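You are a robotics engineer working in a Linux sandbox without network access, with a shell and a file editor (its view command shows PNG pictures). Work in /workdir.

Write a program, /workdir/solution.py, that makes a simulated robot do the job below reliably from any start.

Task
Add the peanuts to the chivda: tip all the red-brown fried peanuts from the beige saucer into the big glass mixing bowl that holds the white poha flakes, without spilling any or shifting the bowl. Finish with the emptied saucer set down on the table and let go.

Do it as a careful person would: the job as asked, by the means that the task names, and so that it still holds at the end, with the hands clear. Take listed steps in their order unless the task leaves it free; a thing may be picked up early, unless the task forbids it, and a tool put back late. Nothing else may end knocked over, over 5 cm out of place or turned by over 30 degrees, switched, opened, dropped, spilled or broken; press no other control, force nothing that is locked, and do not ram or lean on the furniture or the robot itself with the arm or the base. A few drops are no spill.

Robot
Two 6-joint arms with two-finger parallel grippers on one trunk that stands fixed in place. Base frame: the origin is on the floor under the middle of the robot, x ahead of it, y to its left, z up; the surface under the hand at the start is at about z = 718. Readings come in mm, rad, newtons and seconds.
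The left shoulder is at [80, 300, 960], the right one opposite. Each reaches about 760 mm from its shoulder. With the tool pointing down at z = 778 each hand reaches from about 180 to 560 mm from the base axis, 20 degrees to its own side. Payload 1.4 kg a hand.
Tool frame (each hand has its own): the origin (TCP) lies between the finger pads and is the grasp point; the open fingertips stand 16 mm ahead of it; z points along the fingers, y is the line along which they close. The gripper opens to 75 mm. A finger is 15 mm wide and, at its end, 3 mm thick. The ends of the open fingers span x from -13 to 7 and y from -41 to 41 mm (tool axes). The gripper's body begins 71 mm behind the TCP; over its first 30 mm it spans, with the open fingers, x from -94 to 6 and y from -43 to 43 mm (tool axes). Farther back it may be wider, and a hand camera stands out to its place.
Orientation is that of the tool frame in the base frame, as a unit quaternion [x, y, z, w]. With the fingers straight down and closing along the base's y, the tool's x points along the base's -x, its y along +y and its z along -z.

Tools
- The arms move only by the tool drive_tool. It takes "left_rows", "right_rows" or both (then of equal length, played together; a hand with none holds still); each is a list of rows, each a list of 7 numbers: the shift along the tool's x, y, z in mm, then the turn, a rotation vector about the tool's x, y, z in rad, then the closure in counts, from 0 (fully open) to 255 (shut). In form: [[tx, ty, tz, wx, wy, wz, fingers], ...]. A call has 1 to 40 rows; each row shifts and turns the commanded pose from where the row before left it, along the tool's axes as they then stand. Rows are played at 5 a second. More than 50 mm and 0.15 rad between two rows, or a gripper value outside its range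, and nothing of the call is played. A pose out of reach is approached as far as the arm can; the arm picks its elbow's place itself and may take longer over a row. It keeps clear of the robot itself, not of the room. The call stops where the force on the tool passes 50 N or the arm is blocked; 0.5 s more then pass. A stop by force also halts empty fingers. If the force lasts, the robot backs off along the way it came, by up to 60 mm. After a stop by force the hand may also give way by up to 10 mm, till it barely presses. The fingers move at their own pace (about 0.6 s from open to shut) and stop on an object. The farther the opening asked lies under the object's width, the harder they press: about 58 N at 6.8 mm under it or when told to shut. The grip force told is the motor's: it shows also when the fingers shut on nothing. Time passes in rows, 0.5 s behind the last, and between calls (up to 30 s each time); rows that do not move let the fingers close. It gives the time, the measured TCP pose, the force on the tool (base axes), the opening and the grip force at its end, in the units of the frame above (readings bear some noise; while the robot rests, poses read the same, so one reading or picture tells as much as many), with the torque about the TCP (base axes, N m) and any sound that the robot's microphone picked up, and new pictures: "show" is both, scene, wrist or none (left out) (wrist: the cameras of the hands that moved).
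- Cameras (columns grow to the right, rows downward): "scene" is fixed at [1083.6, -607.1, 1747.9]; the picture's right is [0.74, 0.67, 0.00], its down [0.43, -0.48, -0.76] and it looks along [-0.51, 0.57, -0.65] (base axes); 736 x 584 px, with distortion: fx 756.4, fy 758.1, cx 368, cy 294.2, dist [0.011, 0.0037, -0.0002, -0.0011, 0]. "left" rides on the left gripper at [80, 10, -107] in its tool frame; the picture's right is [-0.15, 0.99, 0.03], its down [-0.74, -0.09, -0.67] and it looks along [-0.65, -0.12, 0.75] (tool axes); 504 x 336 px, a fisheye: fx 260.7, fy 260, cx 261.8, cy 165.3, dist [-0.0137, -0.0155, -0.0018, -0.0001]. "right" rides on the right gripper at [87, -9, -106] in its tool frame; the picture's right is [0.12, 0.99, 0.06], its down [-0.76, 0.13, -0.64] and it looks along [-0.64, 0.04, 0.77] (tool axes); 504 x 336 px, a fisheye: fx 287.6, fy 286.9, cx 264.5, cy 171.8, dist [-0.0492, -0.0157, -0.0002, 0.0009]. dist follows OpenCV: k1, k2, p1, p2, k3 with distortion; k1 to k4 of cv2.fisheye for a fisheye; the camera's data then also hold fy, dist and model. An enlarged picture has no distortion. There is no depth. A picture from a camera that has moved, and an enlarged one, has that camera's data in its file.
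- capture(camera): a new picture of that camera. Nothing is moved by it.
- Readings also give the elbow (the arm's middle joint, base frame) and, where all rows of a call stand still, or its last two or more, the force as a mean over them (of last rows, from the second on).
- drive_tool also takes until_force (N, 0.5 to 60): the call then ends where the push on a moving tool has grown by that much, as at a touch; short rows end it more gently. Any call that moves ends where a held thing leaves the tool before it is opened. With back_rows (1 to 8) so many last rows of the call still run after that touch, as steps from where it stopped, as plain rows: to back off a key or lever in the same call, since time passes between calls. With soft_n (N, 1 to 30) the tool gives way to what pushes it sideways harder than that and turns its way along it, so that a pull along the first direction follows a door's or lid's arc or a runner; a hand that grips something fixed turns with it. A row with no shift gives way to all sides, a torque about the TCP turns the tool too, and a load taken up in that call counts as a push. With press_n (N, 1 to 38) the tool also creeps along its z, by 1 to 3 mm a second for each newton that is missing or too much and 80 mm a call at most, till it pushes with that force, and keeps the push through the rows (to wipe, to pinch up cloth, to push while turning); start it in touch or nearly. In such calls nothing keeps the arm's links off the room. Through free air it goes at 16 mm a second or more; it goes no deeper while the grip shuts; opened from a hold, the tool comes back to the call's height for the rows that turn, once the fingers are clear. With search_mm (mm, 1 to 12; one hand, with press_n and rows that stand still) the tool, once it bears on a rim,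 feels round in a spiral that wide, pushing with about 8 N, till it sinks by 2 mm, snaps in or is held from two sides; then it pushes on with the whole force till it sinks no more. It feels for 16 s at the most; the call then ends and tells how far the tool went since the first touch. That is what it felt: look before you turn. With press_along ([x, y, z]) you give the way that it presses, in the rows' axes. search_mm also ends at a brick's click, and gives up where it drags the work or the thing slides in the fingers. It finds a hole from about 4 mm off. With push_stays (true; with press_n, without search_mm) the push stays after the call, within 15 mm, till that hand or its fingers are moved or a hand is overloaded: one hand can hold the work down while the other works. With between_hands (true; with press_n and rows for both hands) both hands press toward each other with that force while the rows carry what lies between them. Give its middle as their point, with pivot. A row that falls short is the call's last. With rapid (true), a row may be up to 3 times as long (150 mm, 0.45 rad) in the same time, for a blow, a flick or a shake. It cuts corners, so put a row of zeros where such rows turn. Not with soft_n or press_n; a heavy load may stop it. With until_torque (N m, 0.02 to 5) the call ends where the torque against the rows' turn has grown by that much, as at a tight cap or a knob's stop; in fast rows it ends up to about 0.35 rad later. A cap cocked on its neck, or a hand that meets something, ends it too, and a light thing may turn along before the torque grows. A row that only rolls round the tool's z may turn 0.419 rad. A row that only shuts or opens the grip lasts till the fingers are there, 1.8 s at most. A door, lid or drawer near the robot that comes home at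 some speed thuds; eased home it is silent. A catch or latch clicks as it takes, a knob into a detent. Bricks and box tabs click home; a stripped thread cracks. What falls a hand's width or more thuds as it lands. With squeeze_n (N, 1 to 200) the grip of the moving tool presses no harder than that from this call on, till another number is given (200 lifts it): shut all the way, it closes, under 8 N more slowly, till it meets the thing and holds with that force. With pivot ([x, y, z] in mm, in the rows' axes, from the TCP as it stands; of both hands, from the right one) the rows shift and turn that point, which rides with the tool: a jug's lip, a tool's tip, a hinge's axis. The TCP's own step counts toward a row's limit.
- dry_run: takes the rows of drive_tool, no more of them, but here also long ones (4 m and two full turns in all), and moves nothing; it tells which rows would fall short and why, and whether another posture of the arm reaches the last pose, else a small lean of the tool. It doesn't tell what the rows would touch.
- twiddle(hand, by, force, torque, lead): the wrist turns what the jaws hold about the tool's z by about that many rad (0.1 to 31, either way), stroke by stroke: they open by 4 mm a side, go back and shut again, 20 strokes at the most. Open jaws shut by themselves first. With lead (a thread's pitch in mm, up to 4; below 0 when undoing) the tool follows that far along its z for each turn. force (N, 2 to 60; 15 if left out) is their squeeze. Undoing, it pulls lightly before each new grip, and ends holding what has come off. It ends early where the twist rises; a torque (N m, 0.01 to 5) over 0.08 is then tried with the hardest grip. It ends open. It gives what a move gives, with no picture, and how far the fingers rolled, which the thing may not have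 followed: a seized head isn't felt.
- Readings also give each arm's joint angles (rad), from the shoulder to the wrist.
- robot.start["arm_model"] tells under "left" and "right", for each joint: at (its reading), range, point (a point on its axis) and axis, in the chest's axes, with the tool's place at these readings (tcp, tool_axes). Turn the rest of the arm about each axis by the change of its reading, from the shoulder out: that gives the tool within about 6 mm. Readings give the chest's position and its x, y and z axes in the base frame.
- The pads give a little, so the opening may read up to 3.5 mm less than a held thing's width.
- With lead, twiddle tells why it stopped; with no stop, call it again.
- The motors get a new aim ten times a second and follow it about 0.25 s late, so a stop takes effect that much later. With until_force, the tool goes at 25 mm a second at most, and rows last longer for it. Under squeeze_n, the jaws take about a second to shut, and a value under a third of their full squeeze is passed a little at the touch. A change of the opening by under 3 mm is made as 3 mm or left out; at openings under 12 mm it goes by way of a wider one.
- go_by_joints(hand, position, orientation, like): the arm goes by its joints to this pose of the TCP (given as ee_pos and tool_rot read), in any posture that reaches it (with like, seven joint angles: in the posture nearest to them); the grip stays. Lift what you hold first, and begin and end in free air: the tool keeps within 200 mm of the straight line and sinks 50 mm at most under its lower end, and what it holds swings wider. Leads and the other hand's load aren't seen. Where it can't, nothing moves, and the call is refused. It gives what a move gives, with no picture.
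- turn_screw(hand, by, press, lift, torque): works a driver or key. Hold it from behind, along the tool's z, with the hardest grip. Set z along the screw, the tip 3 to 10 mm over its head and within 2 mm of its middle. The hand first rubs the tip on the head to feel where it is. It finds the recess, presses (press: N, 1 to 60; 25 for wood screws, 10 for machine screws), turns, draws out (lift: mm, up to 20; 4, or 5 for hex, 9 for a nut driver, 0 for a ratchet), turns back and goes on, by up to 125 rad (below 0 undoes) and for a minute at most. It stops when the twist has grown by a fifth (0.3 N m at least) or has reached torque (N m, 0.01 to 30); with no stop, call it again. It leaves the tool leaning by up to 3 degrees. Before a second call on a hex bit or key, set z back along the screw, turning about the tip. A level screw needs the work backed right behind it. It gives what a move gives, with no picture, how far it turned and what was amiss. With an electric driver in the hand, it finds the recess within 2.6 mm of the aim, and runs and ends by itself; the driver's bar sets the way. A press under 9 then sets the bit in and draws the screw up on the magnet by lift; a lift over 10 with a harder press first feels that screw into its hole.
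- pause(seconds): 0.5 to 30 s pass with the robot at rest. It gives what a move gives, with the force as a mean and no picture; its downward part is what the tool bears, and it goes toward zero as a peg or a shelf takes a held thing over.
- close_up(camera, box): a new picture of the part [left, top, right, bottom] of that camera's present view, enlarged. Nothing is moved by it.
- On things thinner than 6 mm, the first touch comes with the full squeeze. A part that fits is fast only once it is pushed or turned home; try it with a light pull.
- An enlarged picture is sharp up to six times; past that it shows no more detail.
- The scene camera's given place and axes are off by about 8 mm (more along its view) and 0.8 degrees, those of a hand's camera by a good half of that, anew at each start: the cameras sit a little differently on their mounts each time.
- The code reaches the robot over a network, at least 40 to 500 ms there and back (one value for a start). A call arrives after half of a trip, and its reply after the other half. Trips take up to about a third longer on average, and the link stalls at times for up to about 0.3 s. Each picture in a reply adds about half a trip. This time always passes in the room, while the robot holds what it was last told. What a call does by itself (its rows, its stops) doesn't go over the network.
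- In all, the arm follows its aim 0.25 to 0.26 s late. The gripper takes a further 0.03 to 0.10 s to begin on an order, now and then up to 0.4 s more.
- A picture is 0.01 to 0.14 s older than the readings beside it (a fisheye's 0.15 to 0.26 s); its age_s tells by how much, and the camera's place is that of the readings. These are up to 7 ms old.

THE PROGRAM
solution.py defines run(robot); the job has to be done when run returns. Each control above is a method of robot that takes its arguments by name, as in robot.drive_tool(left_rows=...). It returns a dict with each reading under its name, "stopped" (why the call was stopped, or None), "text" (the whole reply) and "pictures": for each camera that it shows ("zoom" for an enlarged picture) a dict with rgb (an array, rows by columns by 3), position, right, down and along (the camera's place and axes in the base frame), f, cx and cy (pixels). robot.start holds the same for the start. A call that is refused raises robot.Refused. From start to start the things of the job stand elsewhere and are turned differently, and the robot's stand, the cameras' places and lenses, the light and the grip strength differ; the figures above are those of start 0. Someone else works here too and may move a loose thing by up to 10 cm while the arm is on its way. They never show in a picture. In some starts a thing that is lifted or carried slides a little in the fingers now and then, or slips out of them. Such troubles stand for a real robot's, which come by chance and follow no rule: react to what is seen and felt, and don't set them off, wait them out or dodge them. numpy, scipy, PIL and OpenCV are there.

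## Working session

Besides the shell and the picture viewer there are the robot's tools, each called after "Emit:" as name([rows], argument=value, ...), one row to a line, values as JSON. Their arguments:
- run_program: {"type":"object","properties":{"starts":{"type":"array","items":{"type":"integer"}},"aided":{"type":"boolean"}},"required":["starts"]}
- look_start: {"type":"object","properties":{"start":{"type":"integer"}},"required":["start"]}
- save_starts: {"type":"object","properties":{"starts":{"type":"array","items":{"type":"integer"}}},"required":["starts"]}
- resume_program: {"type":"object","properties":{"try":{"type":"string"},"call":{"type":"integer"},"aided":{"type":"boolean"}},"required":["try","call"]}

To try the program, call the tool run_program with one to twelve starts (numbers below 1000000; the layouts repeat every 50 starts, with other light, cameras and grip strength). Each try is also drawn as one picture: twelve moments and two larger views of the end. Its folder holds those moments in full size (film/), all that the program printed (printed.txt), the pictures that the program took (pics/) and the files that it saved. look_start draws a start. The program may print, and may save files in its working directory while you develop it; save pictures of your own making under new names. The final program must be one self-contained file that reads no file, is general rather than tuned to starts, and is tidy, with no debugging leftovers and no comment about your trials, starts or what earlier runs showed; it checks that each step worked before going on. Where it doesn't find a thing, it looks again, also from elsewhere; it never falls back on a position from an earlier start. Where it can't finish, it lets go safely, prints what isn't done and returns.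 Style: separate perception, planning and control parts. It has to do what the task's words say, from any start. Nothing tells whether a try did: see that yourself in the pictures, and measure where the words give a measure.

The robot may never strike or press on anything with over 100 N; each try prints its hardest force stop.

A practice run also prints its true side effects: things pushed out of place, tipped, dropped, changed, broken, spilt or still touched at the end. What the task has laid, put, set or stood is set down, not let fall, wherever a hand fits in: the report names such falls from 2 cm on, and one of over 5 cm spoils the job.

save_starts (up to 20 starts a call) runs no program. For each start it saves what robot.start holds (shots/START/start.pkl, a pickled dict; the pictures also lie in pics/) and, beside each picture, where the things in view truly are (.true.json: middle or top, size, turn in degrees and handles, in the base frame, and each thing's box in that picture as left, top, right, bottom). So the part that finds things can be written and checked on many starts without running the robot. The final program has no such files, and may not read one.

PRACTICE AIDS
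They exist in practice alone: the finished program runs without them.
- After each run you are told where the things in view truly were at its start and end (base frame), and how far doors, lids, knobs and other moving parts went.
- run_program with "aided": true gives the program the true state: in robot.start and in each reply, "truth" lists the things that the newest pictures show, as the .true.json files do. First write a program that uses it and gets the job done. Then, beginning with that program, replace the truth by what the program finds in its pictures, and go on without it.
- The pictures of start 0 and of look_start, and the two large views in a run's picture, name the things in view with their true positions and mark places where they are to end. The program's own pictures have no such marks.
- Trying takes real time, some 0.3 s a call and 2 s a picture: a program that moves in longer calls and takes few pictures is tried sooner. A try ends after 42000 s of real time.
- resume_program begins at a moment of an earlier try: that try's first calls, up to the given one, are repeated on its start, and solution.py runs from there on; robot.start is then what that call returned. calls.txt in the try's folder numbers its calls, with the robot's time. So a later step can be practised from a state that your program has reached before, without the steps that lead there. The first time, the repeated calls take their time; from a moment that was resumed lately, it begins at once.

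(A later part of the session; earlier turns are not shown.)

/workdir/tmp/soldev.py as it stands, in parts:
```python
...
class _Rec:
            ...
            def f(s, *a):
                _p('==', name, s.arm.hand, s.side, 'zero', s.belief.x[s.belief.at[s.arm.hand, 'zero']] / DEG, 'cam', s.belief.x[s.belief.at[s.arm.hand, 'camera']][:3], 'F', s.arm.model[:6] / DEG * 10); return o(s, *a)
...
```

Emit:
run_program(starts=[13,26,31,10,18,0,2,16], aided=true)

```text
start 13: the program ran to its end; ended at 325 s after 240 calls; force stops 0; side effects: none; picture: runs/058_start13/film.png
truly, at the start (base frame, mm): saucer of fried peanuts middle [371.0, -83.0, 753.0], turned 67.0 degrees; glass mixing bowl middle [682.0, 178.0, 804.0], turned -29.0 degrees; saucer of chana dal middle [538.0, 457.0, 750.0], turned -90.0 degrees; spoon middle [586.0, -247.0, 748.0], turned 1.0 degrees; teaspoon middle [621.0, -316.0, 746.0], turned 18.0 degrees; napkin middle [627.0, -439.0, 741.0], its own corners [[524.0, -352.0, 740.0], [525.0, -358.0, 741.0], [531.0, -356.0, 742.0], [534.0, -353.0, 744.0]], 26% lying open; steel snack bowl middle [447.0, 577.0, 760.0], turned -99.0 degrees; round wooden board middle [660.0, 177.0, 752.0], turned -85.0 degrees; openwork place mat middle [680.0, 181.0, 740.0], turned -85.0 degrees; flowered plate middle [638.0, -83.0, 751.0], turned -57.0 degrees; salt cup middle [723.0, -225.0, 750.0], turned -59.0 degrees; artificial fir tree middle [762.0, 335.0, 823.0], turned -85.0 degrees; steel snack bowl middle [621.0, 581.0, 760.0], turned -63.0 degrees; kitchen scale tare button middle [409.0, 688.0, 758.0], slid to -0.0 (shut 0.0, open 2.0); turmeric cup middle [782.0, -347.0, 750.0], turned -141.0 degrees; chilli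 cup middle [758.0, -157.0, 750.0], turned -37.0 degrees
truly, at the end (base frame, mm): saucer of fried peanuts middle [371.0, -81.0, 753.0], turned -92.0 degrees; glass mixing bowl middle [682.0, 178.0, 804.0], turned -29.0 degrees; flowered plate middle [638.0, -83.0, 751.0], turned -57.0 degrees; round wooden board middle [660.0, 177.0, 752.0], turned -85.0 degrees; openwork place mat middle [680.0, 181.0, 740.0], turned -85.0 degrees; spoon middle [586.0, -247.0, 748.0], turned 1.0 degrees; artificial spider plant middle [780.0, -11.0, 834.0], turned -85.0 degrees; chilli cup middle [758.0, -157.0, 750.0], turned -37.0 degrees; salt cup middle [723.0, -225.0, 750.0], turned -59.0 degrees; teaspoon middle [621.0, -316.0, 746.0], turned 18.0 degrees
truly, parts that move: kitchen scale tare button slides from 0 (shut) to 2 (open) mm: -0 at the start, -0 to -0 on the way, -0 at the end
                                                                                                                                                                                                                                                                                                                                                                                                                                                                                                                                                                                                                                                                                                                                                                                                                                                                                                                                                                                                                                                                                                                                                                                                                                                                                                                                                                                                                                                                                                                                                      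                                                                                                                                                                                                                                                                                                                                                                                                                                                                                                                                                                                                                                                                                                                                                                                                                                                                                                                                                                                                                                    end 325.1

start 26: the program ran to its end; ended at 330 s after 238 calls; force stops 0; side effects: none; picture: runs/058_start26/film.png
truly, at the start (base frame, mm): saucer of fried peanuts middle [391.0, -52.0, 828.0], turned 135.0 degrees; glass mixing bowl middle [757.0, 130.0, 884.0], turned -22.0 degrees; saucer of chana dal middle [563.0, 430.0, 825.0], turned -109.0 degrees; spoon middle [641.0, -329.0, 823.0], turned 41.0 degrees; teaspoon middle [681.0, -405.0, 821.0], turned 13.0 degrees; steel snack bowl middle [556.0, 603.0, 835.0], turned -121.0 degrees; flowered plate middle [711.0, -141.0, 825.0], turned -56.0 degrees; round wooden board middle [727.0, 146.0, 827.0], turned -84.0 degrees; openwork place mat middle [749.0, 152.0, 814.0], turned -84.0 degrees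; steel snack bowl middle [676.0, 571.0, 835.0], turned -64.0 degrees; napkin middle [710.0, -535.0, 815.0], its own corners [[594.0, -442.0, 814.0], [595.0, -449.0, 815.0], [602.0, -446.0, 816.0], [605.0, -443.0, 817.0]], 26% lying open; kitchen scale tare button middle [499.0, 705.0, 833.0], slid to -0.0 (shut 0.0, open 2.0); artificial fir tree middle [834.0, 324.0, 899.0], turned -84.0 degrees
truly, at the end (base frame, mm): saucer of fried peanuts middle [395.0, -47.0, 828.0], turned -34.0 degrees; glass mixing bowl middle [757.0, 130.0, 884.0], turned -22.0 degrees; round wooden board middle [727.0, 146.0, 827.0], turned -84.0 degrees; flowered plate middle [711.0, -141.0, 825.0], turned -56.0 degrees; openwork place mat middle [749.0, 152.0, 814.0], turned -84.0 degrees; saucer of chana dal middle [563.0, 430.0, 825.0], turned -109.0 degrees; spoon middle [641.0, -329.0, 823.0], turned 41.0 degrees
truly, parts that move: kitchen scale tare button slides from 0 (shut) to 2 (open) mm: -0 at the start, -0 to -0 on the way, -0 at the end
                                                                                                                                                                                                                                                                                                                                                                                                                                                                                                                                                                                                                                                                                                                                                                                                                                                                                                                                                                                                                                                                                                                                                                                                                                                                                                                                                                                          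                                                                                                                                                                                                                                                                                                                                                                                                                                                                                                                                                                                                                                                                                                                                                                                                                                                                                                                                                                                                                                                                                                                                                                                                end 329.9

start 31: the program ran to its end; ended at 361 s after 236 calls; force stops 0; side effects: spilled 1 ml, and the words allow no drop; picture: runs/058_start31/film.png
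truly, at the start (base frame, mm): saucer of fried peanuts middle [312.0, -212.0, 743.0], turned -62.0 degrees; glass mixing bowl middle [665.0, 36.0, 793.0], turned -87.0 degrees; saucer of chana dal middle [519.0, 388.0, 740.0], turned -60.0 degrees; spoon middle [537.0, -347.0, 737.0], turned 16.0 degrees; teaspoon middle [553.0, -407.0, 736.0], turned -3.0 degrees; flowered plate middle [597.0, -184.0, 740.0], turned -61.0 degrees; steel snack bowl middle [517.0, 534.0, 749.0], turned -63.0 degrees; napkin middle [560.0, -545.0, 731.0], its own corners [[462.0, -450.0, 730.0], [461.0, -456.0, 731.0], [469.0, -454.0, 732.0], [472.0, -451.0, 733.0]], 26% lying open; salt cup middle [678.0, -398.0, 740.0], turned -52.0 degrees; steel snack bowl middle [648.0, 483.0, 749.0], turned -69.0 degrees; round wooden board middle [638.0, 78.0, 741.0], turned -89.0 degrees; chilli cup middle [722.0, -253.0, 740.0], turned -47.0 degrees; kitchen scale tare button middle [465.0, 637.0, 747.0], slid to -0.0 (shut 0.0, open 2.0); artificial fir tree middle [753.0, 232.0, 811.0], turned -89.0 degrees; openwork place mat middle [659.0, 81.0, 730.0], turned -89.0 degrees; artificial spider plant middle [746.0, -121.0, 824.0], turned -89.0 degrees
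truly, at the end (base frame, mm): saucer of fried peanuts middle [315.0, -217.0, 743.0], turned 111.0 degrees; glass mixing bowl middle [665.0, 36.0, 793.0], turned -87.0 degrees; spoon middle [537.0, -347.0, 737.0], turned 16.0 degrees; teaspoon middle [553.0, -407.0, 736.0], turned -3.0 degrees; flowered plate middle [597.0, -184.0, 740.0], turned -61.0 degrees; napkin middle [560.0, -545.0, 731.0], its own corners [[462.0, -450.0, 730.0], [461.0, -456.0, 731.0], [469.0, -454.0, 732.0], [472.0, -451.0, 733.0]], 26% lying open; salt cup middle [678.0, -398.0, 740.0], turned -52.0 degrees; chilli cup middle [722.0, -253.0, 740.0], turned -47.0 degrees; saucer of chana dal middle [519.0, 388.0, 740.0], turned -60.0 degrees; artificial spider plant middle [746.0, -121.0, 824.0], turned -89.0 degrees
truly, parts that move: kitchen scale tare button slides from 0 (shut) to 2 (open) mm: -0 at the start, -0 to -0 on the way, -0 at the end
                                                                                                                                                                                                                                                                                                                                                                                                                                                                                                                                                                                                                                                                                                                                                                                                                                                                                                                                                                                                                                                                                                                                                                                                                                                                                                                                                                                                                                                                                                          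                                                                                                                                                                                                                                                                                                                                                                                                                                                                                                                                                                                                                                                                                                                                                                                                                                                                                                                                                                                                                                                                                end 360.6

start 10: the program ran to its end; ended at 410 s after 246 calls; force stops 0; side effects: none; picture: runs/058_start10/film.png
truly, at the start (base frame, mm): saucer of fried peanuts middle [414.0, -81.0, 862.0], turned -46.0 degrees; glass mixing bowl middle [818.0, 256.0, 920.0], turned 145.0 degrees; napkin middle [690.0, -426.0, 849.0], its own corners [[585.0, -313.0, 847.0], [585.0, -320.0, 849.0], [593.0, -318.0, 850.0], [597.0, -315.0, 851.0]], 26% lying open; spoon middle [687.0, -169.0, 857.0], turned -3.0 degrees; teaspoon middle [727.0, -256.0, 855.0], turned -31.0 degrees; round wooden board middle [813.0, 269.0, 861.0], turned -92.0 degrees; saucer of chana dal middle [702.0, 595.0, 859.0], turned -45.0 degrees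; salt cup middle [833.0, -239.0, 859.0], turned -100.0 degrees; openwork place mat middle [836.0, 271.0, 848.0], turned -92.0 degrees
truly, at the end (base frame, mm): saucer of fried peanuts middle [420.0, -84.0, 862.0], turned 115.0 degrees; glass mixing bowl middle [818.0, 256.0, 920.0], turned 145.0 degrees; spoon middle [687.0, -169.0, 857.0], turned -3.0 degrees; napkin middle [690.0, -426.0, 849.0], its own corners [[585.0, -313.0, 847.0], [585.0, -320.0, 849.0], [593.0, -318.0, 850.0], [597.0, -315.0, 851.0]], 26% lying open; flowered plate middle [752.0, -22.0, 860.0], turned -64.0 degrees
                                                                                                                                                                                                                                                                                                                                                                                                                                                                                                                                                                                                                                                                                                                                                                                                                                                                                                                                                                                                                                                                                                                                                                                                                                                                                                                                                                                                                                                                                                                                                                                                                                                                                                                                                                                                                                                               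                                                                                                                                                                                                                                                                                                                                                                                                                                                                                                                                                                                                                                                                                                                           end 409.6

start 18: the program ran to its end; ended at 359 s after 254 calls; force stops 0; side effects: none; picture: runs/058_start18/film.png
truly, at the start (base frame, mm): saucer of fried peanuts middle [332.0, -89.0, 823.0], turned 111.0 degrees; glass mixing bowl middle [715.0, 70.0, 879.0], turned -84.0 degrees; saucer of chana dal middle [569.0, 387.0, 819.0], turned -63.0 degrees; spoon middle [566.0, -357.0, 817.0], turned -30.0 degrees; steel snack bowl middle [536.0, 532.0, 830.0], turned -39.0 degrees; flowered plate middle [661.0, -200.0, 820.0], turned -61.0 degrees; teaspoon middle [647.0, -464.0, 816.0], turned 6.0 degrees; napkin middle [621.0, -596.0, 810.0], its own corners [[514.0, -491.0, 808.0], [514.0, -498.0, 810.0], [521.0, -496.0, 811.0], [525.0, -493.0, 812.0]], 26% lying open; round wooden board middle [706.0, 87.0, 821.0], turned -89.0 degrees; kitchen scale tare button middle [519.0, 661.0, 828.0], slid to -0.0 (shut 0.0, open 2.0); steel snack bowl middle [709.0, 525.0, 830.0], turned -46.0 degrees; salt cup middle [772.0, -426.0, 820.0], turned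 -126.0 degrees; openwork place mat middle [729.0, 90.0, 809.0], turned -89.0 degrees; chilli cup middle [823.0, -320.0, 820.0], turned -121.0 degrees; artificial fir tree middle [831.0, 255.0, 898.0], turned -89.0 degrees; artificial spider plant middle [824.0, -132.0, 907.0], turned -89.0 degrees
truly, at the end (base frame, mm): saucer of fried peanuts middle [335.0, -86.0, 823.0], turned -52.0 degrees; glass mixing bowl middle [715.0, 70.0, 879.0], turned -84.0 degrees; round wooden board middle [706.0, 87.0, 821.0], turned -89.0 degrees; flowered plate middle [661.0, -200.0, 820.0], turned -61.0 degrees; openwork place mat middle [729.0, 90.0, 809.0], turned -89.0 degrees; spoon middle [566.0, -357.0, 817.0], turned -30.0 degrees; saucer of chana dal middle [569.0, 387.0, 819.0], turned -63.0 degrees; teaspoon middle [647.0, -464.0, 816.0], turned 6.0 degrees
truly, parts that move: kitchen scale tare button slides from 0 (shut) to 2 (open) mm: -0 at the start, -0 to -0 on the way, -0 at the end
                                                                                                                                                                                                                                                                                                                                                                                                                                                                                                                                                                                                                                                                                                                                                                                                                                                                                                                                                                                                                                                                                                                                                                                                                                                                                                                                                                                                                                      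                                                                                                                                                                                                                                                                                                                                                                                                                                                                                                                                                                                                                                                                                                                                                                                                                                                                                                                                                                                                                                                                                                                                                    end 359.3

start 0: the program ran to its end; ended at 321 s after 210 calls; force stops 0; side effects: none; picture: runs/058_start0/film.png
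truly, at the start (base frame, mm): saucer of fried peanuts middle [370.0, 54.0, 731.0], turned 52.0 degrees; glass mixing bowl middle [672.0, 216.0, 781.0], turned 95.0 degrees; teaspoon middle [600.0, -271.0, 724.0], turned 2.0 degrees; spoon middle [587.0, -186.0, 726.0], turned -14.0 degrees; saucer of chana dal middle [549.0, 499.0, 728.0], turned -84.0 degrees; napkin middle [667.0, -407.0, 720.0], its own corners [[560.0, -324.0, 718.0], [561.0, -330.0, 720.0], [567.0, -327.0, 721.0], [570.0, -324.0, 722.0]], 26% lying open; round wooden board middle [677.0, 216.0, 730.0], turned -83.0 degrees; steel snack bowl middle [449.0, 614.0, 738.0], turned -131.0 degrees; openwork place mat middle [697.0, 221.0, 719.0], turned -83.0 degrees; flowered plate middle [664.0, -47.0, 729.0], turned -55.0 degrees; artificial fir tree middle [773.0, 380.0, 796.0], turned -83.0 degrees; salt cup middle [781.0, -255.0, 729.0], turned -53.0 degrees; steel snack bowl middle [625.0, 630.0, 738.0], turned -50.0 degrees; turmeric cup middle [806.0, -333.0, 729.0], turned -102.0 degrees
truly, at the end (base frame, mm): saucer of fried peanuts middle [367.0, 60.0, 731.0], turned -112.0 degrees; glass mixing bowl middle [672.0, 216.0, 781.0], turned 95.0 degrees; round wooden board middle [677.0, 216.0, 730.0], turned -83.0 degrees; openwork place mat middle [697.0, 221.0, 719.0], turned -83.0 degrees; flowered plate middle [664.0, -47.0, 729.0], turned -55.0 degrees; saucer of chana dal middle [549.0, 499.0, 728.0], turned -84.0 degrees; spoon middle [587.0, -186.0, 726.0], turned -14.0 degrees; artificial spider plant middle [805.0, 31.0, 810.0], turned -83.0 degrees
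                                                                                                                                                                                                                                                                                                                                                                                                                                                                                                                                                                                                                                                                                                                                                                                                                                                                                                                                                                                                                                                                                                                                                                                                                                                                                                                                                                                                                                                                                                                                                                                                                                                                                                                                                                                                                                                                                                                                                                                                                                                                                                                                                                                                                                                                                                                                                                                                                                                                                                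                                                                                          end 320.6

start 2: the program ran to its end; ended at 410 s after 286 calls; force stops 0; side effects: none; picture: runs/058_start2/film.png
truly, at the start (base frame, mm): saucer of fried peanuts middle [357.0, -258.0, 785.0], turned -173.0 degrees; glass mixing bowl middle [724.0, 80.0, 837.0], turned 111.0 degrees; spoon middle [553.0, -328.0, 780.0], turned -27.0 degrees; saucer of chana dal middle [612.0, 375.0, 782.0], turned -55.0 degrees; teaspoon middle [576.0, -427.0, 779.0], turned 7.0 degrees; flowered plate middle [639.0, -190.0, 783.0], turned -66.0 degrees; steel snack bowl middle [581.0, 526.0, 792.0], turned -146.0 degrees; napkin middle [574.0, -552.0, 773.0], its own corners [[482.0, -448.0, 772.0], [482.0, -454.0, 773.0], [489.0, -452.0, 774.0], [492.0, -450.0, 776.0]], 26% lying open; salt cup middle [706.0, -424.0, 783.0], turned -54.0 degrees; steel snack bowl middle [713.0, 478.0, 792.0], turned -51.0 degrees; kitchen scale tare button middle [552.0, 644.0, 790.0], slid to -0.0 (shut 0.0, open 2.0); round wooden board middle [701.0, 71.0, 784.0], turned -94.0 degrees; chilli cup middle [799.0, -333.0, 783.0], turned -76.0 degrees; openwork place mat middle [722.0, 73.0, 772.0], turned -94.0 degrees; artificial spider plant middle [794.0, -138.0, 868.0], turned -94.0 degrees; artificial fir tree middle [828.0, 218.0, 856.0], turned -94.0 degrees
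truly, at the end (base frame, mm): saucer of fried peanuts middle [357.0, -254.0, 785.0], turned 63.0 degrees; glass mixing bowl middle [724.0, 80.0, 837.0], turned 111.0 degrees; flowered plate middle [639.0, -190.0, 783.0], turned -66.0 degrees; spoon middle [553.0, -328.0, 780.0], turned -27.0 degrees; teaspoon middle [576.0, -427.0, 779.0], turned 7.0 degrees; round wooden board middle [701.0, 71.0, 784.0], turned -94.0 degrees; artificial spider plant middle [794.0, -138.0, 868.0], turned -94.0 degrees; openwork place mat middle [722.0, 73.0, 772.0], turned -94.0 degrees; salt cup middle [706.0, -424.0, 783.0], turned -54.0 degrees; napkin middle [574.0, -552.0, 773.0], its own corners [[482.0, -448.0, 772.0], [482.0, -454.0, 773.0], [489.0, -452.0, 774.0], [492.0, -450.0, 776.0]], 26% lying open
truly, parts that move: kitchen scale tare button slides from 0 (shut) to 2 (open) mm: -0 at the start, -0 to -0 on the way, -0 at the end
                                                                                                                                                                                                                                                                                                                                                                                                                                                                                                                                                                                                                                                                                                                                                                                                                                                                                                                                                                                                                                                                                                                                                                                                                                                                                                                                                                                                                                                                                                       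                                                                                                                                                                                                                                                                                                                                                                                                                                                                                                                                                                                                                                                                                                                                                                                                                                                                                                                                                                                                                                                                                   end 410.3

start 16: the program ran to its end; ended at 320 s after 200 calls; force stops 0; side effects: none; picture: runs/058_start16/film.png
truly, at the start (base frame, mm): saucer of fried peanuts middle [351.0, -96.0, 741.0], turned -146.0 degrees; glass mixing bowl middle [623.0, 42.0, 791.0], turned 127.0 degrees; saucer of chana dal middle [518.0, 339.0, 738.0], turned -105.0 degrees; spoon middle [516.0, -341.0, 736.0], turned -18.0 degrees; teaspoon middle [488.0, -399.0, 734.0], turned -25.0 degrees; flowered plate middle [572.0, -211.0, 739.0], turned -65.0 degrees; steel snack bowl middle [489.0, 475.0, 747.0], turned -136.0 degrees; salt cup middle [639.0, -412.0, 738.0], turned -91.0 degrees; steel snack bowl middle [638.0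, 455.0, 747.0], turned -104.0 degrees; napkin middle [510.0, -564.0, 729.0], its own corners [[420.0, -463.0, 728.0], [420.0, -469.0, 729.0], [427.0, -467.0, 730.0], [430.0, -465.0, 732.0]], 26% lying open; kitchen scale tare button middle [487.0, 594.0, 746.0], slid to -0.0 (shut 0.0, open 2.0); chilli cup middle [708.0, -279.0, 738.0], turned -94.0 degrees; artificial spider plant middle [723.0, -160.0, 819.0], turned -93.0 degrees; round wooden board middle [631.0, 44.0, 739.0], turned -93.0 degrees; artificial fir tree middle [754.0, 187.0, 809.0], turned -93.0 degrees; openwork place mat middle [651.0, 45.0, 728.0], turned -93.0 degrees
truly, at the end (base frame, mm): saucer of fried peanuts middle [347.0, -96.0, 741.0], turned 21.0 degrees; glass mixing bowl middle [623.0, 42.0, 791.0], turned 127.0 degrees; flowered plate middle [572.0, -211.0, 739.0], turned -65.0 degrees; spoon middle [516.0, -341.0, 736.0], turned -18.0 degrees; teaspoon middle [488.0, -399.0, 734.0], turned -25.0 degrees; artificial spider plant middle [723.0, -160.0, 819.0], turned -93.0 degrees; salt cup middle [639.0, -412.0, 738.0], turned -91.0 degrees; chilli cup middle [708.0, -279.0, 738.0], turned -94.0 degrees; round wooden board middle [631.0, 44.0, 739.0], turned -93.0 degrees; openwork place mat middle [651.0, 45.0, 728.0], turned -93.0 degrees; steel snack bowl middle [489.0, 475.0, 747.0], turned -136.0 degrees; napkin middle [510.0, -564.0, 729.0], its own corners [[420.0, -463.0, 728.0], [420.0, -469.0, 729.0], [427.0, -467.0, 730.0], [430.0, -465.0, 732.0]], 26% lying open; kitchen scale tare button middle [487.0, 594.0, 746.0], slid to -0.0 (shut 0.0, open 2.0); saucer of chana dal middle [518.0, 339.0, 738.0], turned -105.0 degrees
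truly, parts that move: kitchen scale tare button slides from 0 (shut) to 2 (open) mm: -0 at the start, -0 to -0 on the way, -0 at the end
                                                                                                                                                                                                                                                                                                                                                                                                                                                                                                                                                                                                                                                                                                                                                                                                                                                                                                                                                                                                                                                                                                                                                                                                                                                                                                                                                                                                                                                                                                                                                                                                                                                                                                                                                                                                                                                                                                                                                                                                                                                                                                                                                                                                                                                                                                                                                     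                                                                                                                                                                                                                                     end 319.7
```

```bash
cd /workdir && grep -H '^G\|Error' runs/058*/printed.txt | sed 's/runs.058_start//; s/.printed.txt//; s/went.*drag//'
```

```text
0:G 18 op 3.8 5.9 4.5 4.5 4.2  6 tilt 0 2 bite 5 
0:G 52 op 3.8 7.7 5.2 5.2 4.9  5 tilt 0 3 bite 7 
0:G 92 op 3.8 7.7 5.2 4.9 4.5  4 tilt 0 4 bite 6 
0:G 124 op 3.8 7.7 4.9 4.5 4.2  6 tilt 0 2 bite 6 
0:G 154 op 3.8 7.7 5.2 4.9 4.5  4 tilt 0 3 bite 8 
0:G 196 op 3.8 8.0 5.2 4.9 4.5  4 tilt 0 3 bite 5 
10:G 26 op 4.3 6.5 5.3 5.0 4.7  11 tilt 0 3 bite 4 
10:G 64 op 4.3 6.5 4.7 4.7 4.3  9 tilt 0 3 bite 5 
10:G 104 op 4.0 6.2 4.7 4.7 4.3  11 tilt 0 2 bite 5 
10:G 136 op 4.3 6.5 5.0 4.7 4.3  12 tilt 0 3 bite 5 
10:G 184 op 4.0 6.2 4.7 4.3 4.3  13 tilt 0 3 bite 7 
10:G 232 op 4.0 6.2 4.7 4.3 4.3  12 tilt 0 3 bite 6 
13:G 60 op 3.8 7.6 4.6 4.2 3.8  12 tilt 0 2 bite 6 
13:G 92 op 4.2 8.0 4.9 4.6 4.6  8 tilt 0 2 bite 9 
13:G 118 op 4.2 6.1 4.9 4.6 4.6  6 tilt 0 2 bite 6 
13:G 160 op 4.2 8.4 4.9 4.6 4.6  7 tilt 0 3 bite 10 
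13:G 194 op 3.8 8.0 5.3 4.9 4.9  10 tilt 1 3 bite 3 
13:G 226 op 4.2 6.1 4.2 4.2 3.8  12 tilt 0 3 bite 4 
16:G 20 op 4.3 6.7 5.0 4.8 4.6  11 tilt 0 3 bite 6 
16:G 52 op 4.1 6.0 4.8 4.6 4.3  13 tilt 0 3 bite 4 
16:G 92 op 3.8 7.7 5.0 4.8 4.6  5 tilt 0 4 bite 10 
16:G 124 op 4.1 7.9 5.3 5.0 4.8  4 tilt 0 2 bite 8 
16:G 156 op 3.8 7.9 5.5 5.0 4.8  3 tilt 0 2 bite 7 
16:G 186 op 4.3 6.7 5.3 4.8 4.8  7 tilt 0 2 bite 7 
18:G 46 op 4.2 6.5 4.8 4.6 4.3  12 tilt 0 3 bite 6 
18:G 74 op 4.1 6.2 4.7 4.4 4.2  13 tilt 0 2 bite 6 
18:G 116 op 4.2 6.4 4.7 4.6 4.3  10 tilt 0 3 bite 6 
18:G 152 op 4.4 6.7 5.0 4.8 4.6  12 tilt 0 3 bite 6 
18:G 192 op 4.1 6.2 4.7 4.4 4.1  12 tilt 0 3 bite 5 
18:G 240 op 4.2 6.4 4.8 4.6 4.3  11 tilt 0 3 bite 7 
2:G 38 op 4.1 6.7 5.0 4.9 4.7  7 tilt 0 4 bite 3 
2:G 90 op 4.1 6.3 5.0 4.7 4.3  10 tilt 0 2 bite 4 
2:G 122 op 4.3 9.9 4.9 4.7 4.3  8 tilt 0 3 bite 7 
2:G 154 op 4.3 8.3 5.0 4.9 4.5  3 tilt 0 4 bite 8 
2:G 204 op 4.1 6.5 4.9 4.5 4.1  9 tilt 0 3 bite 7 
2:G 272 op 4.1 6.3 5.0 4.9 4.5  8 tilt 0 2 bite 5 
26:G 54 op 3.8 7.8 4.6 4.2 4.2  6 tilt 0 2 bite 6 
26:G 82 op 4.0 6.1 5.0 4.6 4.5  7 tilt 0 2 bite 11 
26:G 122 op 3.8 7.8 4.8 4.5 4.2  7 tilt 0 3 bite 8 
26:G 156 op 3.8 7.7 5.1 4.8 4.6  3 tilt 0 3 bite 7 
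26:G 198 op 4.2 8.2 5.4 5.1 5.0  5 tilt 0 3 bite 8 
26:G 224 op 3.8 7.8 5.0 4.5 4.5  8 tilt 0 2 bite 7 
31:G 30 op 4.0 7.9 5.6 5.3 5.0  2 tilt 0 3 bite 7 
31:G 56 op 4.3 6.6 5.3 5.0 5.0  3 tilt 0 2 bite 11 
31:G 126 op 4.0 6.6 5.0 5.0 4.6  2 tilt 0 2 bite 8 
31:G 160 op 4.0 7.9 5.3 5.0 5.0  2 tilt 0 1 bite 11 
31:G 190 op 4.3 8.6 5.3 5.3 5.0  5 tilt 0 1 bite 8 
31:G 222 op 4.0 7.6 5.3 5.0 5.0  1 tilt 0 2 bite 8 
```

```bash
cd /workdir && printf 'def run(robot):\n    robot.pause(seconds=2)\n' > solution.py
```

```text
(no output)
```

Emit:
resume_program(try="058_start31", call=36)

```text
start 31: the program ran to its end; ended at 58 s after 1 calls; force stops 0; side effects: spilled 1 ml, and the words allow no drop; peanut plate is still touched; picture: runs/059_start31/film.png
truly, at the start (base frame, mm): saucer of fried peanuts middle [312.0, -212.0, 743.0], turned -62.0 degrees; glass mixing bowl middle [665.0, 36.0, 793.0], turned -87.0 degrees; saucer of chana dal middle [519.0, 388.0, 740.0], turned -60.0 degrees; spoon middle [537.0, -347.0, 737.0], turned 16.0 degrees; teaspoon middle [553.0, -407.0, 736.0], turned -3.0 degrees; flowered plate middle [597.0, -184.0, 740.0], turned -61.0 degrees; steel snack bowl middle [517.0, 534.0, 749.0], turned -63.0 degrees; napkin middle [560.0, -545.0, 731.0], its own corners [[462.0, -450.0, 730.0], [461.0, -456.0, 731.0], [469.0, -454.0, 732.0], [472.0, -451.0, 733.0]], 26% lying open; salt cup middle [678.0, -398.0, 740.0], turned -52.0 degrees; steel snack bowl middle [648.0, 483.0, 749.0], turned -69.0 degrees; round wooden board middle [638.0, 78.0, 741.0], turned -89.0 degrees; chilli cup middle [722.0, -253.0, 740.0], turned -47.0 degrees; kitchen scale tare button middle [465.0, 637.0, 747.0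], slid to -0.0 (shut 0.0, open 2.0); artificial fir tree middle [753.0, 232.0, 811.0], turned -89.0 degrees; openwork place mat middle [659.0, 81.0, 730.0], turned -89.0 degrees; artificial spider plant middle [746.0, -121.0, 824.0], turned -89.0 degrees
truly, at the end (base frame, mm): saucer of fried peanuts middle [315.0, -209.0, 744.0], turned -64.0 degrees; glass mixing bowl middle [665.0, 36.0, 793.0], turned -87.0 degrees; spoon middle [537.0, -347.0, 737.0], turned 16.0 degrees; flowered plate middle [597.0, -184.0, 740.0], turned -61.0 degrees; teaspoon middle [553.0, -407.0, 736.0], turned -3.0 degrees; napkin middle [560.0, -545.0, 731.0], its own corners [[462.0, -450.0, 730.0], [461.0, -456.0, 731.0], [469.0, -454.0, 732.0], [472.0, -451.0, 733.0]], 26% lying open; salt cup middle [678.0, -398.0, 740.0], turned -52.0 degrees; chilli cup middle [722.0, -253.0, 740.0], turned -47.0 degrees; saucer of chana dal middle [519.0, 388.0, 740.0], turned -60.0 degrees; artificial spider plant middle [746.0, -121.0, 824.0], turned -89.0 degrees
truly, parts that move: kitchen scale tare button slides from 0 (shut) to 2 (open) mm: -0 at the start, -0 to -0 on the way, -0 at the end
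```

Emit:
resume_program(try="058_start31", call=132)

```text
start 31: the program ran to its end; ended at 196 s after 1 calls; force stops 0; side effects: spilled 1 ml, and the words allow no drop; peanut plate is still touched; picture: runs/060_start31/film.png
truly, at the start (base frame, mm): saucer of fried peanuts middle [312.0, -212.0, 743.0], turned -62.0 degrees; glass mixing bowl middle [665.0, 36.0, 793.0], turned -87.0 degrees; saucer of chana dal middle [519.0, 388.0, 740.0], turned -60.0 degrees; spoon middle [537.0, -347.0, 737.0], turned 16.0 degrees; teaspoon middle [553.0, -407.0, 736.0], turned -3.0 degrees; flowered plate middle [597.0, -184.0, 740.0], turned -61.0 degrees; steel snack bowl middle [517.0, 534.0, 749.0], turned -63.0 degrees; napkin middle [560.0, -545.0, 731.0], its own corners [[462.0, -450.0, 730.0], [461.0, -456.0, 731.0], [469.0, -454.0, 732.0], [472.0, -451.0, 733.0]], 26% lying open; salt cup middle [678.0, -398.0, 740.0], turned -52.0 degrees; steel snack bowl middle [648.0, 483.0, 749.0], turned -69.0 degrees; round wooden board middle [638.0, 78.0, 741.0], turned -89.0 degrees; chilli cup middle [722.0, -253.0, 740.0], turned -47.0 degrees; kitchen scale tare button middle [465.0, 637.0, 747.0], slid to -0.0 (shut 0.0, open 2.0); artificial fir tree middle [753.0, 232.0, 811.0], turned -89.0 degrees; openwork place mat middle [659.0, 81.0, 730.0], turned -89.0 degrees; artificial spider plant middle [746.0, -121.0, 824.0], turned -89.0 degrees
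truly, at the end (base frame, mm): saucer of fried peanuts middle [321.0, -211.0, 744.0], turned -9.0 degrees; glass mixing bowl middle [665.0, 36.0, 793.0], turned -87.0 degrees; spoon middle [537.0, -347.0, 737.0], turned 16.0 degrees; flowered plate middle [597.0, -184.0, 740.0], turned -61.0 degrees; teaspoon middle [553.0, -407.0, 736.0], turned -3.0 degrees; napkin middle [560.0, -545.0, 731.0], its own corners [[462.0, -450.0, 730.0], [461.0, -456.0, 731.0], [469.0, -454.0, 732.0], [472.0, -451.0, 733.0]], 26% lying open; salt cup middle [678.0, -398.0, 740.0], turned -52.0 degrees; chilli cup middle [722.0, -253.0, 740.0], turned -47.0 degrees; saucer of chana dal middle [519.0, 388.0, 740.0], turned -60.0 degrees; artificial spider plant middle [746.0, -121.0, 824.0], turned -89.0 degrees
truly, parts that move: kitchen scale tare button slides from 0 (shut) to 2 (open) mm: -0 at the start, -0 to -0 on the way, -0 at the end
```

Emit:
resume_program(try="058_start31", call=35)

```text
start 31: the program ran to its end; ended at 57 s after 1 calls; force stops 0; side effects: spilled 1 ml, and the words allow no drop; peanut plate is still touched; picture: runs/061_start31/film.png
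truly, at the start (base frame, mm): saucer of fried peanuts middle [312.0, -212.0, 743.0], turned -62.0 degrees; glass mixing bowl middle [665.0, 36.0, 793.0], turned -87.0 degrees; saucer of chana dal middle [519.0, 388.0, 740.0], turned -60.0 degrees; spoon middle [537.0, -347.0, 737.0], turned 16.0 degrees; teaspoon middle [553.0, -407.0, 736.0], turned -3.0 degrees; flowered plate middle [597.0, -184.0, 740.0], turned -61.0 degrees; steel snack bowl middle [517.0, 534.0, 749.0], turned -63.0 degrees; napkin middle [560.0, -545.0, 731.0], its own corners [[462.0, -450.0, 730.0], [461.0, -456.0, 731.0], [469.0, -454.0, 732.0], [472.0, -451.0, 733.0]], 26% lying open; salt cup middle [678.0, -398.0, 740.0], turned -52.0 degrees; steel snack bowl middle [648.0, 483.0, 749.0], turned -69.0 degrees; round wooden board middle [638.0, 78.0, 741.0], turned -89.0 degrees; chilli cup middle [722.0, -253.0, 740.0], turned -47.0 degrees; kitchen scale tare button middle [465.0, 637.0, 747.0], slid to -0.0 (shut 0.0, open 2.0); artificial fir tree middle [753.0, 232.0, 811.0], turned -89.0 degrees; openwork place mat middle [659.0, 81.0, 730.0], turned -89.0 degrees; artificial spider plant middle [746.0, -121.0, 824.0], turned -89.0 degrees
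truly, at the end (base frame, mm): saucer of fried peanuts middle [315.0, -209.0, 744.0], turned -64.0 degrees; glass mixing bowl middle [665.0, 36.0, 793.0], turned -87.0 degrees; spoon middle [537.0, -347.0, 737.0], turned 16.0 degrees; flowered plate middle [597.0, -184.0, 740.0], turned -61.0 degrees; teaspoon middle [553.0, -407.0, 736.0], turned -3.0 degrees; napkin middle [560.0, -545.0, 731.0], its own corners [[462.0, -450.0, 730.0], [461.0, -456.0, 731.0], [469.0, -454.0, 732.0], [472.0, -451.0, 733.0]], 26% lying open; salt cup middle [678.0, -398.0, 740.0], turned -52.0 degrees; chilli cup middle [722.0, -253.0, 740.0], turned -47.0 degrees; saucer of chana dal middle [519.0, 388.0, 740.0], turned -60.0 degrees; artificial spider plant middle [746.0, -121.0, 824.0], turned -89.0 degrees
truly, parts that move: kitchen scale tare button slides from 0 (shut) to 2 (open) mm: -0 at the start, -0 to -0 on the way, -0 at the end
```

```bash
cd /workdir && grep -E '^\[ *(2[0-9]|3[0-8]) ' runs/058_start31/printed.txt | cut -c1-170; python3 - <<'EOF'
import glob,cv2,numpy as np
d='runs/058_start31';calls=open(d+'/calls.txt').readlines()
k=sum('capture' in l for l in calls[:38]);p=[f for f in sorted(glob.glob(d+'/pics/*.png')) if '/000_' not in f]
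a=np.hstack([cv2.resize((255*(cv2.imread(f)[20:250,200:400]/255)**.6).astype(np.uint8),None,fx=2.5,fy=2.5,interpolation=cv2.INTER_CUBIC) for f in p[k-3:k]])
cv2.imwrite('tmp/m0.png',a)
EOF
ls runs/059_start31/film
```

```text
[ 20  35.6] grip 15.0 15.2 0.0
[ 21  35.6] sees saucer right True [ 310.5 -208.8  750. ] r 68.7 [-2.5  3.2 -6. ] (0.82 1.00 d0 s0.6) (0.82 1.00 d60 s0.6)
[ 22  39.6] move r err [0.7 0.5 0.8] dq [ 0.1  0.  -0.3  0.2  0.   0.5] q [-12.  49. 105.  51. -38. -39.] W 2.40 f [-0.5, 0.6, 0.1] op 15.2
[ 23  39.6] sees saucer right True [ 310.8 -209.   750.4] r 68.7 [-2.2  3.  -5.6] (0.78 0.94 d0 s0.6) (0.78 0.94 d60 s0.4)
[ 24  41.5] move r err [-2.1 -0.   0.5] dq [-0.1  0.1  0.1  0.5  0.  -0.3] q [-12.  49. 106.  51. -38. -39.] W 2.40 f [3.1, -0.9, -2.4] op 15.2
[ 25  41.5] sees saucer right True [ 311.1 -209.3  750.4] r 68.7 [-1.9  2.7 -5.6] (0.78 0.94 d0 s1.2) (0.78 0.94 d60 s0.4)
[ 26  43.4] move r err [ 0.8 -0.6 -0.5] dq [-0.   0.1 -0.2 -0.   0.  -0.2] q [-12.  49. 105.  51. -38. -39.] W 2.40 f [0.3, 0.4, -1.3] op 15.2
[ 27  43.4] sees saucer right True [ 311.2 -209.4  750.4] r 68.7 [-1.8  2.6 -5.6] (0.78 0.94 d0 s0.6) (0.78 0.94 d60 s0.4)
[ 28  45.9] grip 0.0 4.3 6.8
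[ 29  47.1] grip 0.0 4.0 30.1
[ 29  47.1] seat 4.0 step 0.0 off 2.1
[ 30  48.2] grip 0.0 4.0 30.5
[ 31  49.8] grip 7.0 7.9 0.1
[ 33  52.3] move r err [ 0.6 -0.4 -1.4] dq [-0.1  0.1  0.1 -0.5 -0.1  0.2] q [-11.  49. 108.  46. -39. -37.] W 2.40 f [3.4, -2.4, -2.2] op 8.2
[ 34  52.3] sees saucer right True [ 311.4 -207.4  750.6] r 68.6 [-1.6  2.6 -5.4] (0.67 0.99 d0 s0.7) (0.67 0.99 d60 s0.1)
[ 35  54.4] grip 0.0 5.6 7.1
[ 36  55.5] grip 0.0 5.3 30.3
[ 37  56.7] grip 0.0 5.0 53.7
[ 38  56.7] hold bite [ 6.8 -2. ] cx -6.4 rot [-2.8  1.6  1.6] op 5.0 tilt 2.3 true 3 err [-3.8  9.5 -5.9] 
00_0s.png
01_5s.png
02_13s.png
03_19s.png
04_26s.png
05_31s.png
06_31s.png
07_40s.png
08_46s.png
09_52s.png
10_58s.png
11_58s.png
```

View /workdir/tmp/m0.png

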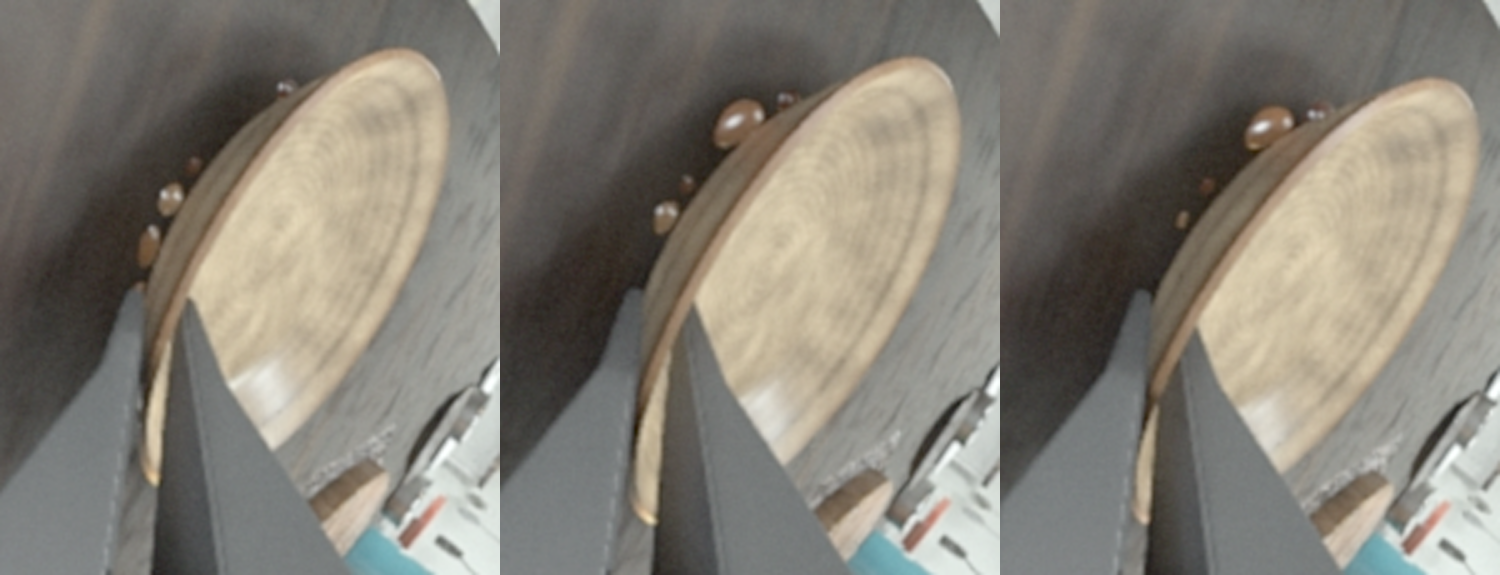

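```bash
cd /workdir && python3 - <<'EOF'
import glob,cv2,numpy as np
d='runs/058_start31';calls=open(d+'/calls.txt').readlines()
k=sum('capture' in l for l in calls[:38]);p=[f for f in sorted(glob.glob(d+'/pics/*.png')) if '/000_' not in f]
fs=[p[4],p[5],p[k],p[k+1],p[k+2],p[k+4],p[k+7],p[-1]]
t=[cv2.putText(cv2.resize((255*(cv2.imread(f)[0:230,180:400]/255)**.6).astype(np.uint8),None,fx=1.8,fy=1.8,interpolation=cv2.INTER_CUBIC),f[-13:],(2,12),0,.5,(0,255,255)) for f in fs]
cv2.imwrite('tmp/m0.png',np.vstack([np.hstack(t[:4]),np.hstack(t[4:])]))
EOF
```

```text
(no output)
```

View /workdir/tmp/m0.png

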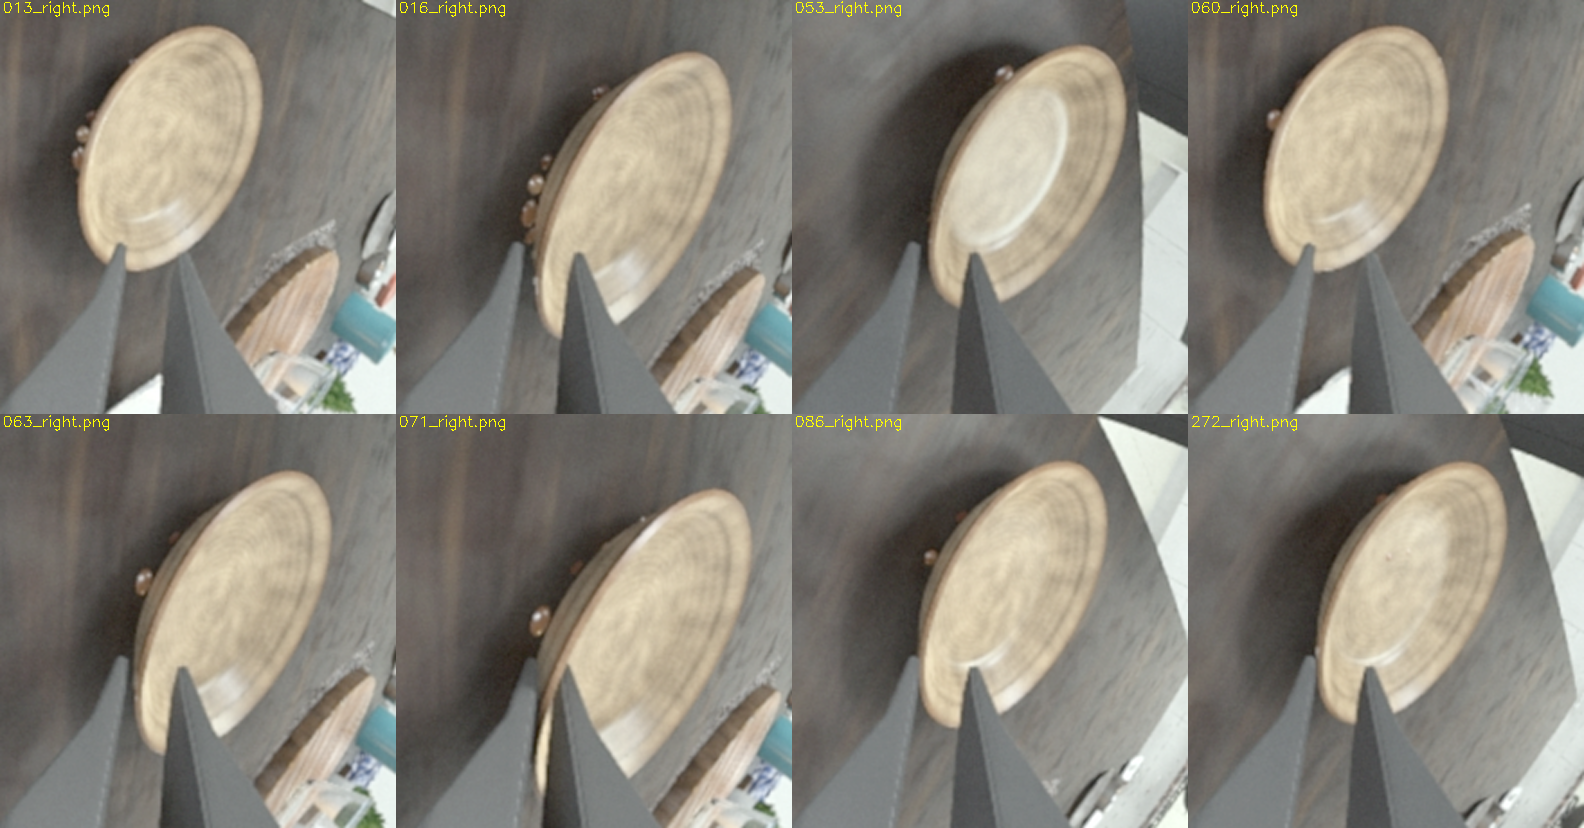

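Emit:
resume_program(try="058_start31", call=34)

```text
start 31: the program ran to its end; ended at 55 s after 1 calls; force stops 0; side effects: peanut plate is still touched; picture: runs/062_start31/film.png
truly, at the start (base frame, mm): saucer of fried peanuts middle [312.0, -212.0, 743.0], turned -62.0 degrees; glass mixing bowl middle [665.0, 36.0, 793.0], turned -87.0 degrees; saucer of chana dal middle [519.0, 388.0, 740.0], turned -60.0 degrees; spoon middle [537.0, -347.0, 737.0], turned 16.0 degrees; teaspoon middle [553.0, -407.0, 736.0], turned -3.0 degrees; flowered plate middle [597.0, -184.0, 740.0], turned -61.0 degrees; steel snack bowl middle [517.0, 534.0, 749.0], turned -63.0 degrees; napkin middle [560.0, -545.0, 731.0], its own corners [[462.0, -450.0, 730.0], [461.0, -456.0, 731.0], [469.0, -454.0, 732.0], [472.0, -451.0, 733.0]], 26% lying open; salt cup middle [678.0, -398.0, 740.0], turned -52.0 degrees; steel snack bowl middle [648.0, 483.0, 749.0], turned -69.0 degrees; round wooden board middle [638.0, 78.0, 741.0], turned -89.0 degrees; chilli cup middle [722.0, -253.0, 740.0], turned -47.0 degrees; kitchen scale tare button middle [465.0, 637.0, 747.0], slid to -0.0 (shut 0.0, open 2.0); artificial fir tree middle [753.0, 232.0, 811.0], turned -89.0 degrees; openwork place mat middle [659.0, 81.0, 730.0], turned -89.0 degrees; artificial spider plant middle [746.0, -121.0, 824.0], turned -89.0 degrees
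truly, at the end (base frame, mm): saucer of fried peanuts middle [313.0, -210.0, 743.0], turned -63.0 degrees; glass mixing bowl middle [665.0, 36.0, 793.0], turned -87.0 degrees; spoon middle [537.0, -347.0, 737.0], turned 16.0 degrees; flowered plate middle [597.0, -184.0, 740.0], turned -61.0 degrees; teaspoon middle [553.0, -407.0, 736.0], turned -3.0 degrees; napkin middle [560.0, -545.0, 731.0], its own corners [[462.0, -450.0, 730.0], [461.0, -456.0, 731.0], [469.0, -454.0, 732.0], [472.0, -451.0, 733.0]], 26% lying open; salt cup middle [678.0, -398.0, 740.0], turned -52.0 degrees; chilli cup middle [722.0, -253.0, 740.0], turned -47.0 degrees; saucer of chana dal middle [519.0, 388.0, 740.0], turned -60.0 degrees; artificial spider plant middle [746.0, -121.0, 824.0], turned -89.0 degrees
truly, parts that move: kitchen scale tare button slides from 0 (shut) to 2 (open) mm: -0 at the start, -0 to -0 on the way, -0 at the end
```

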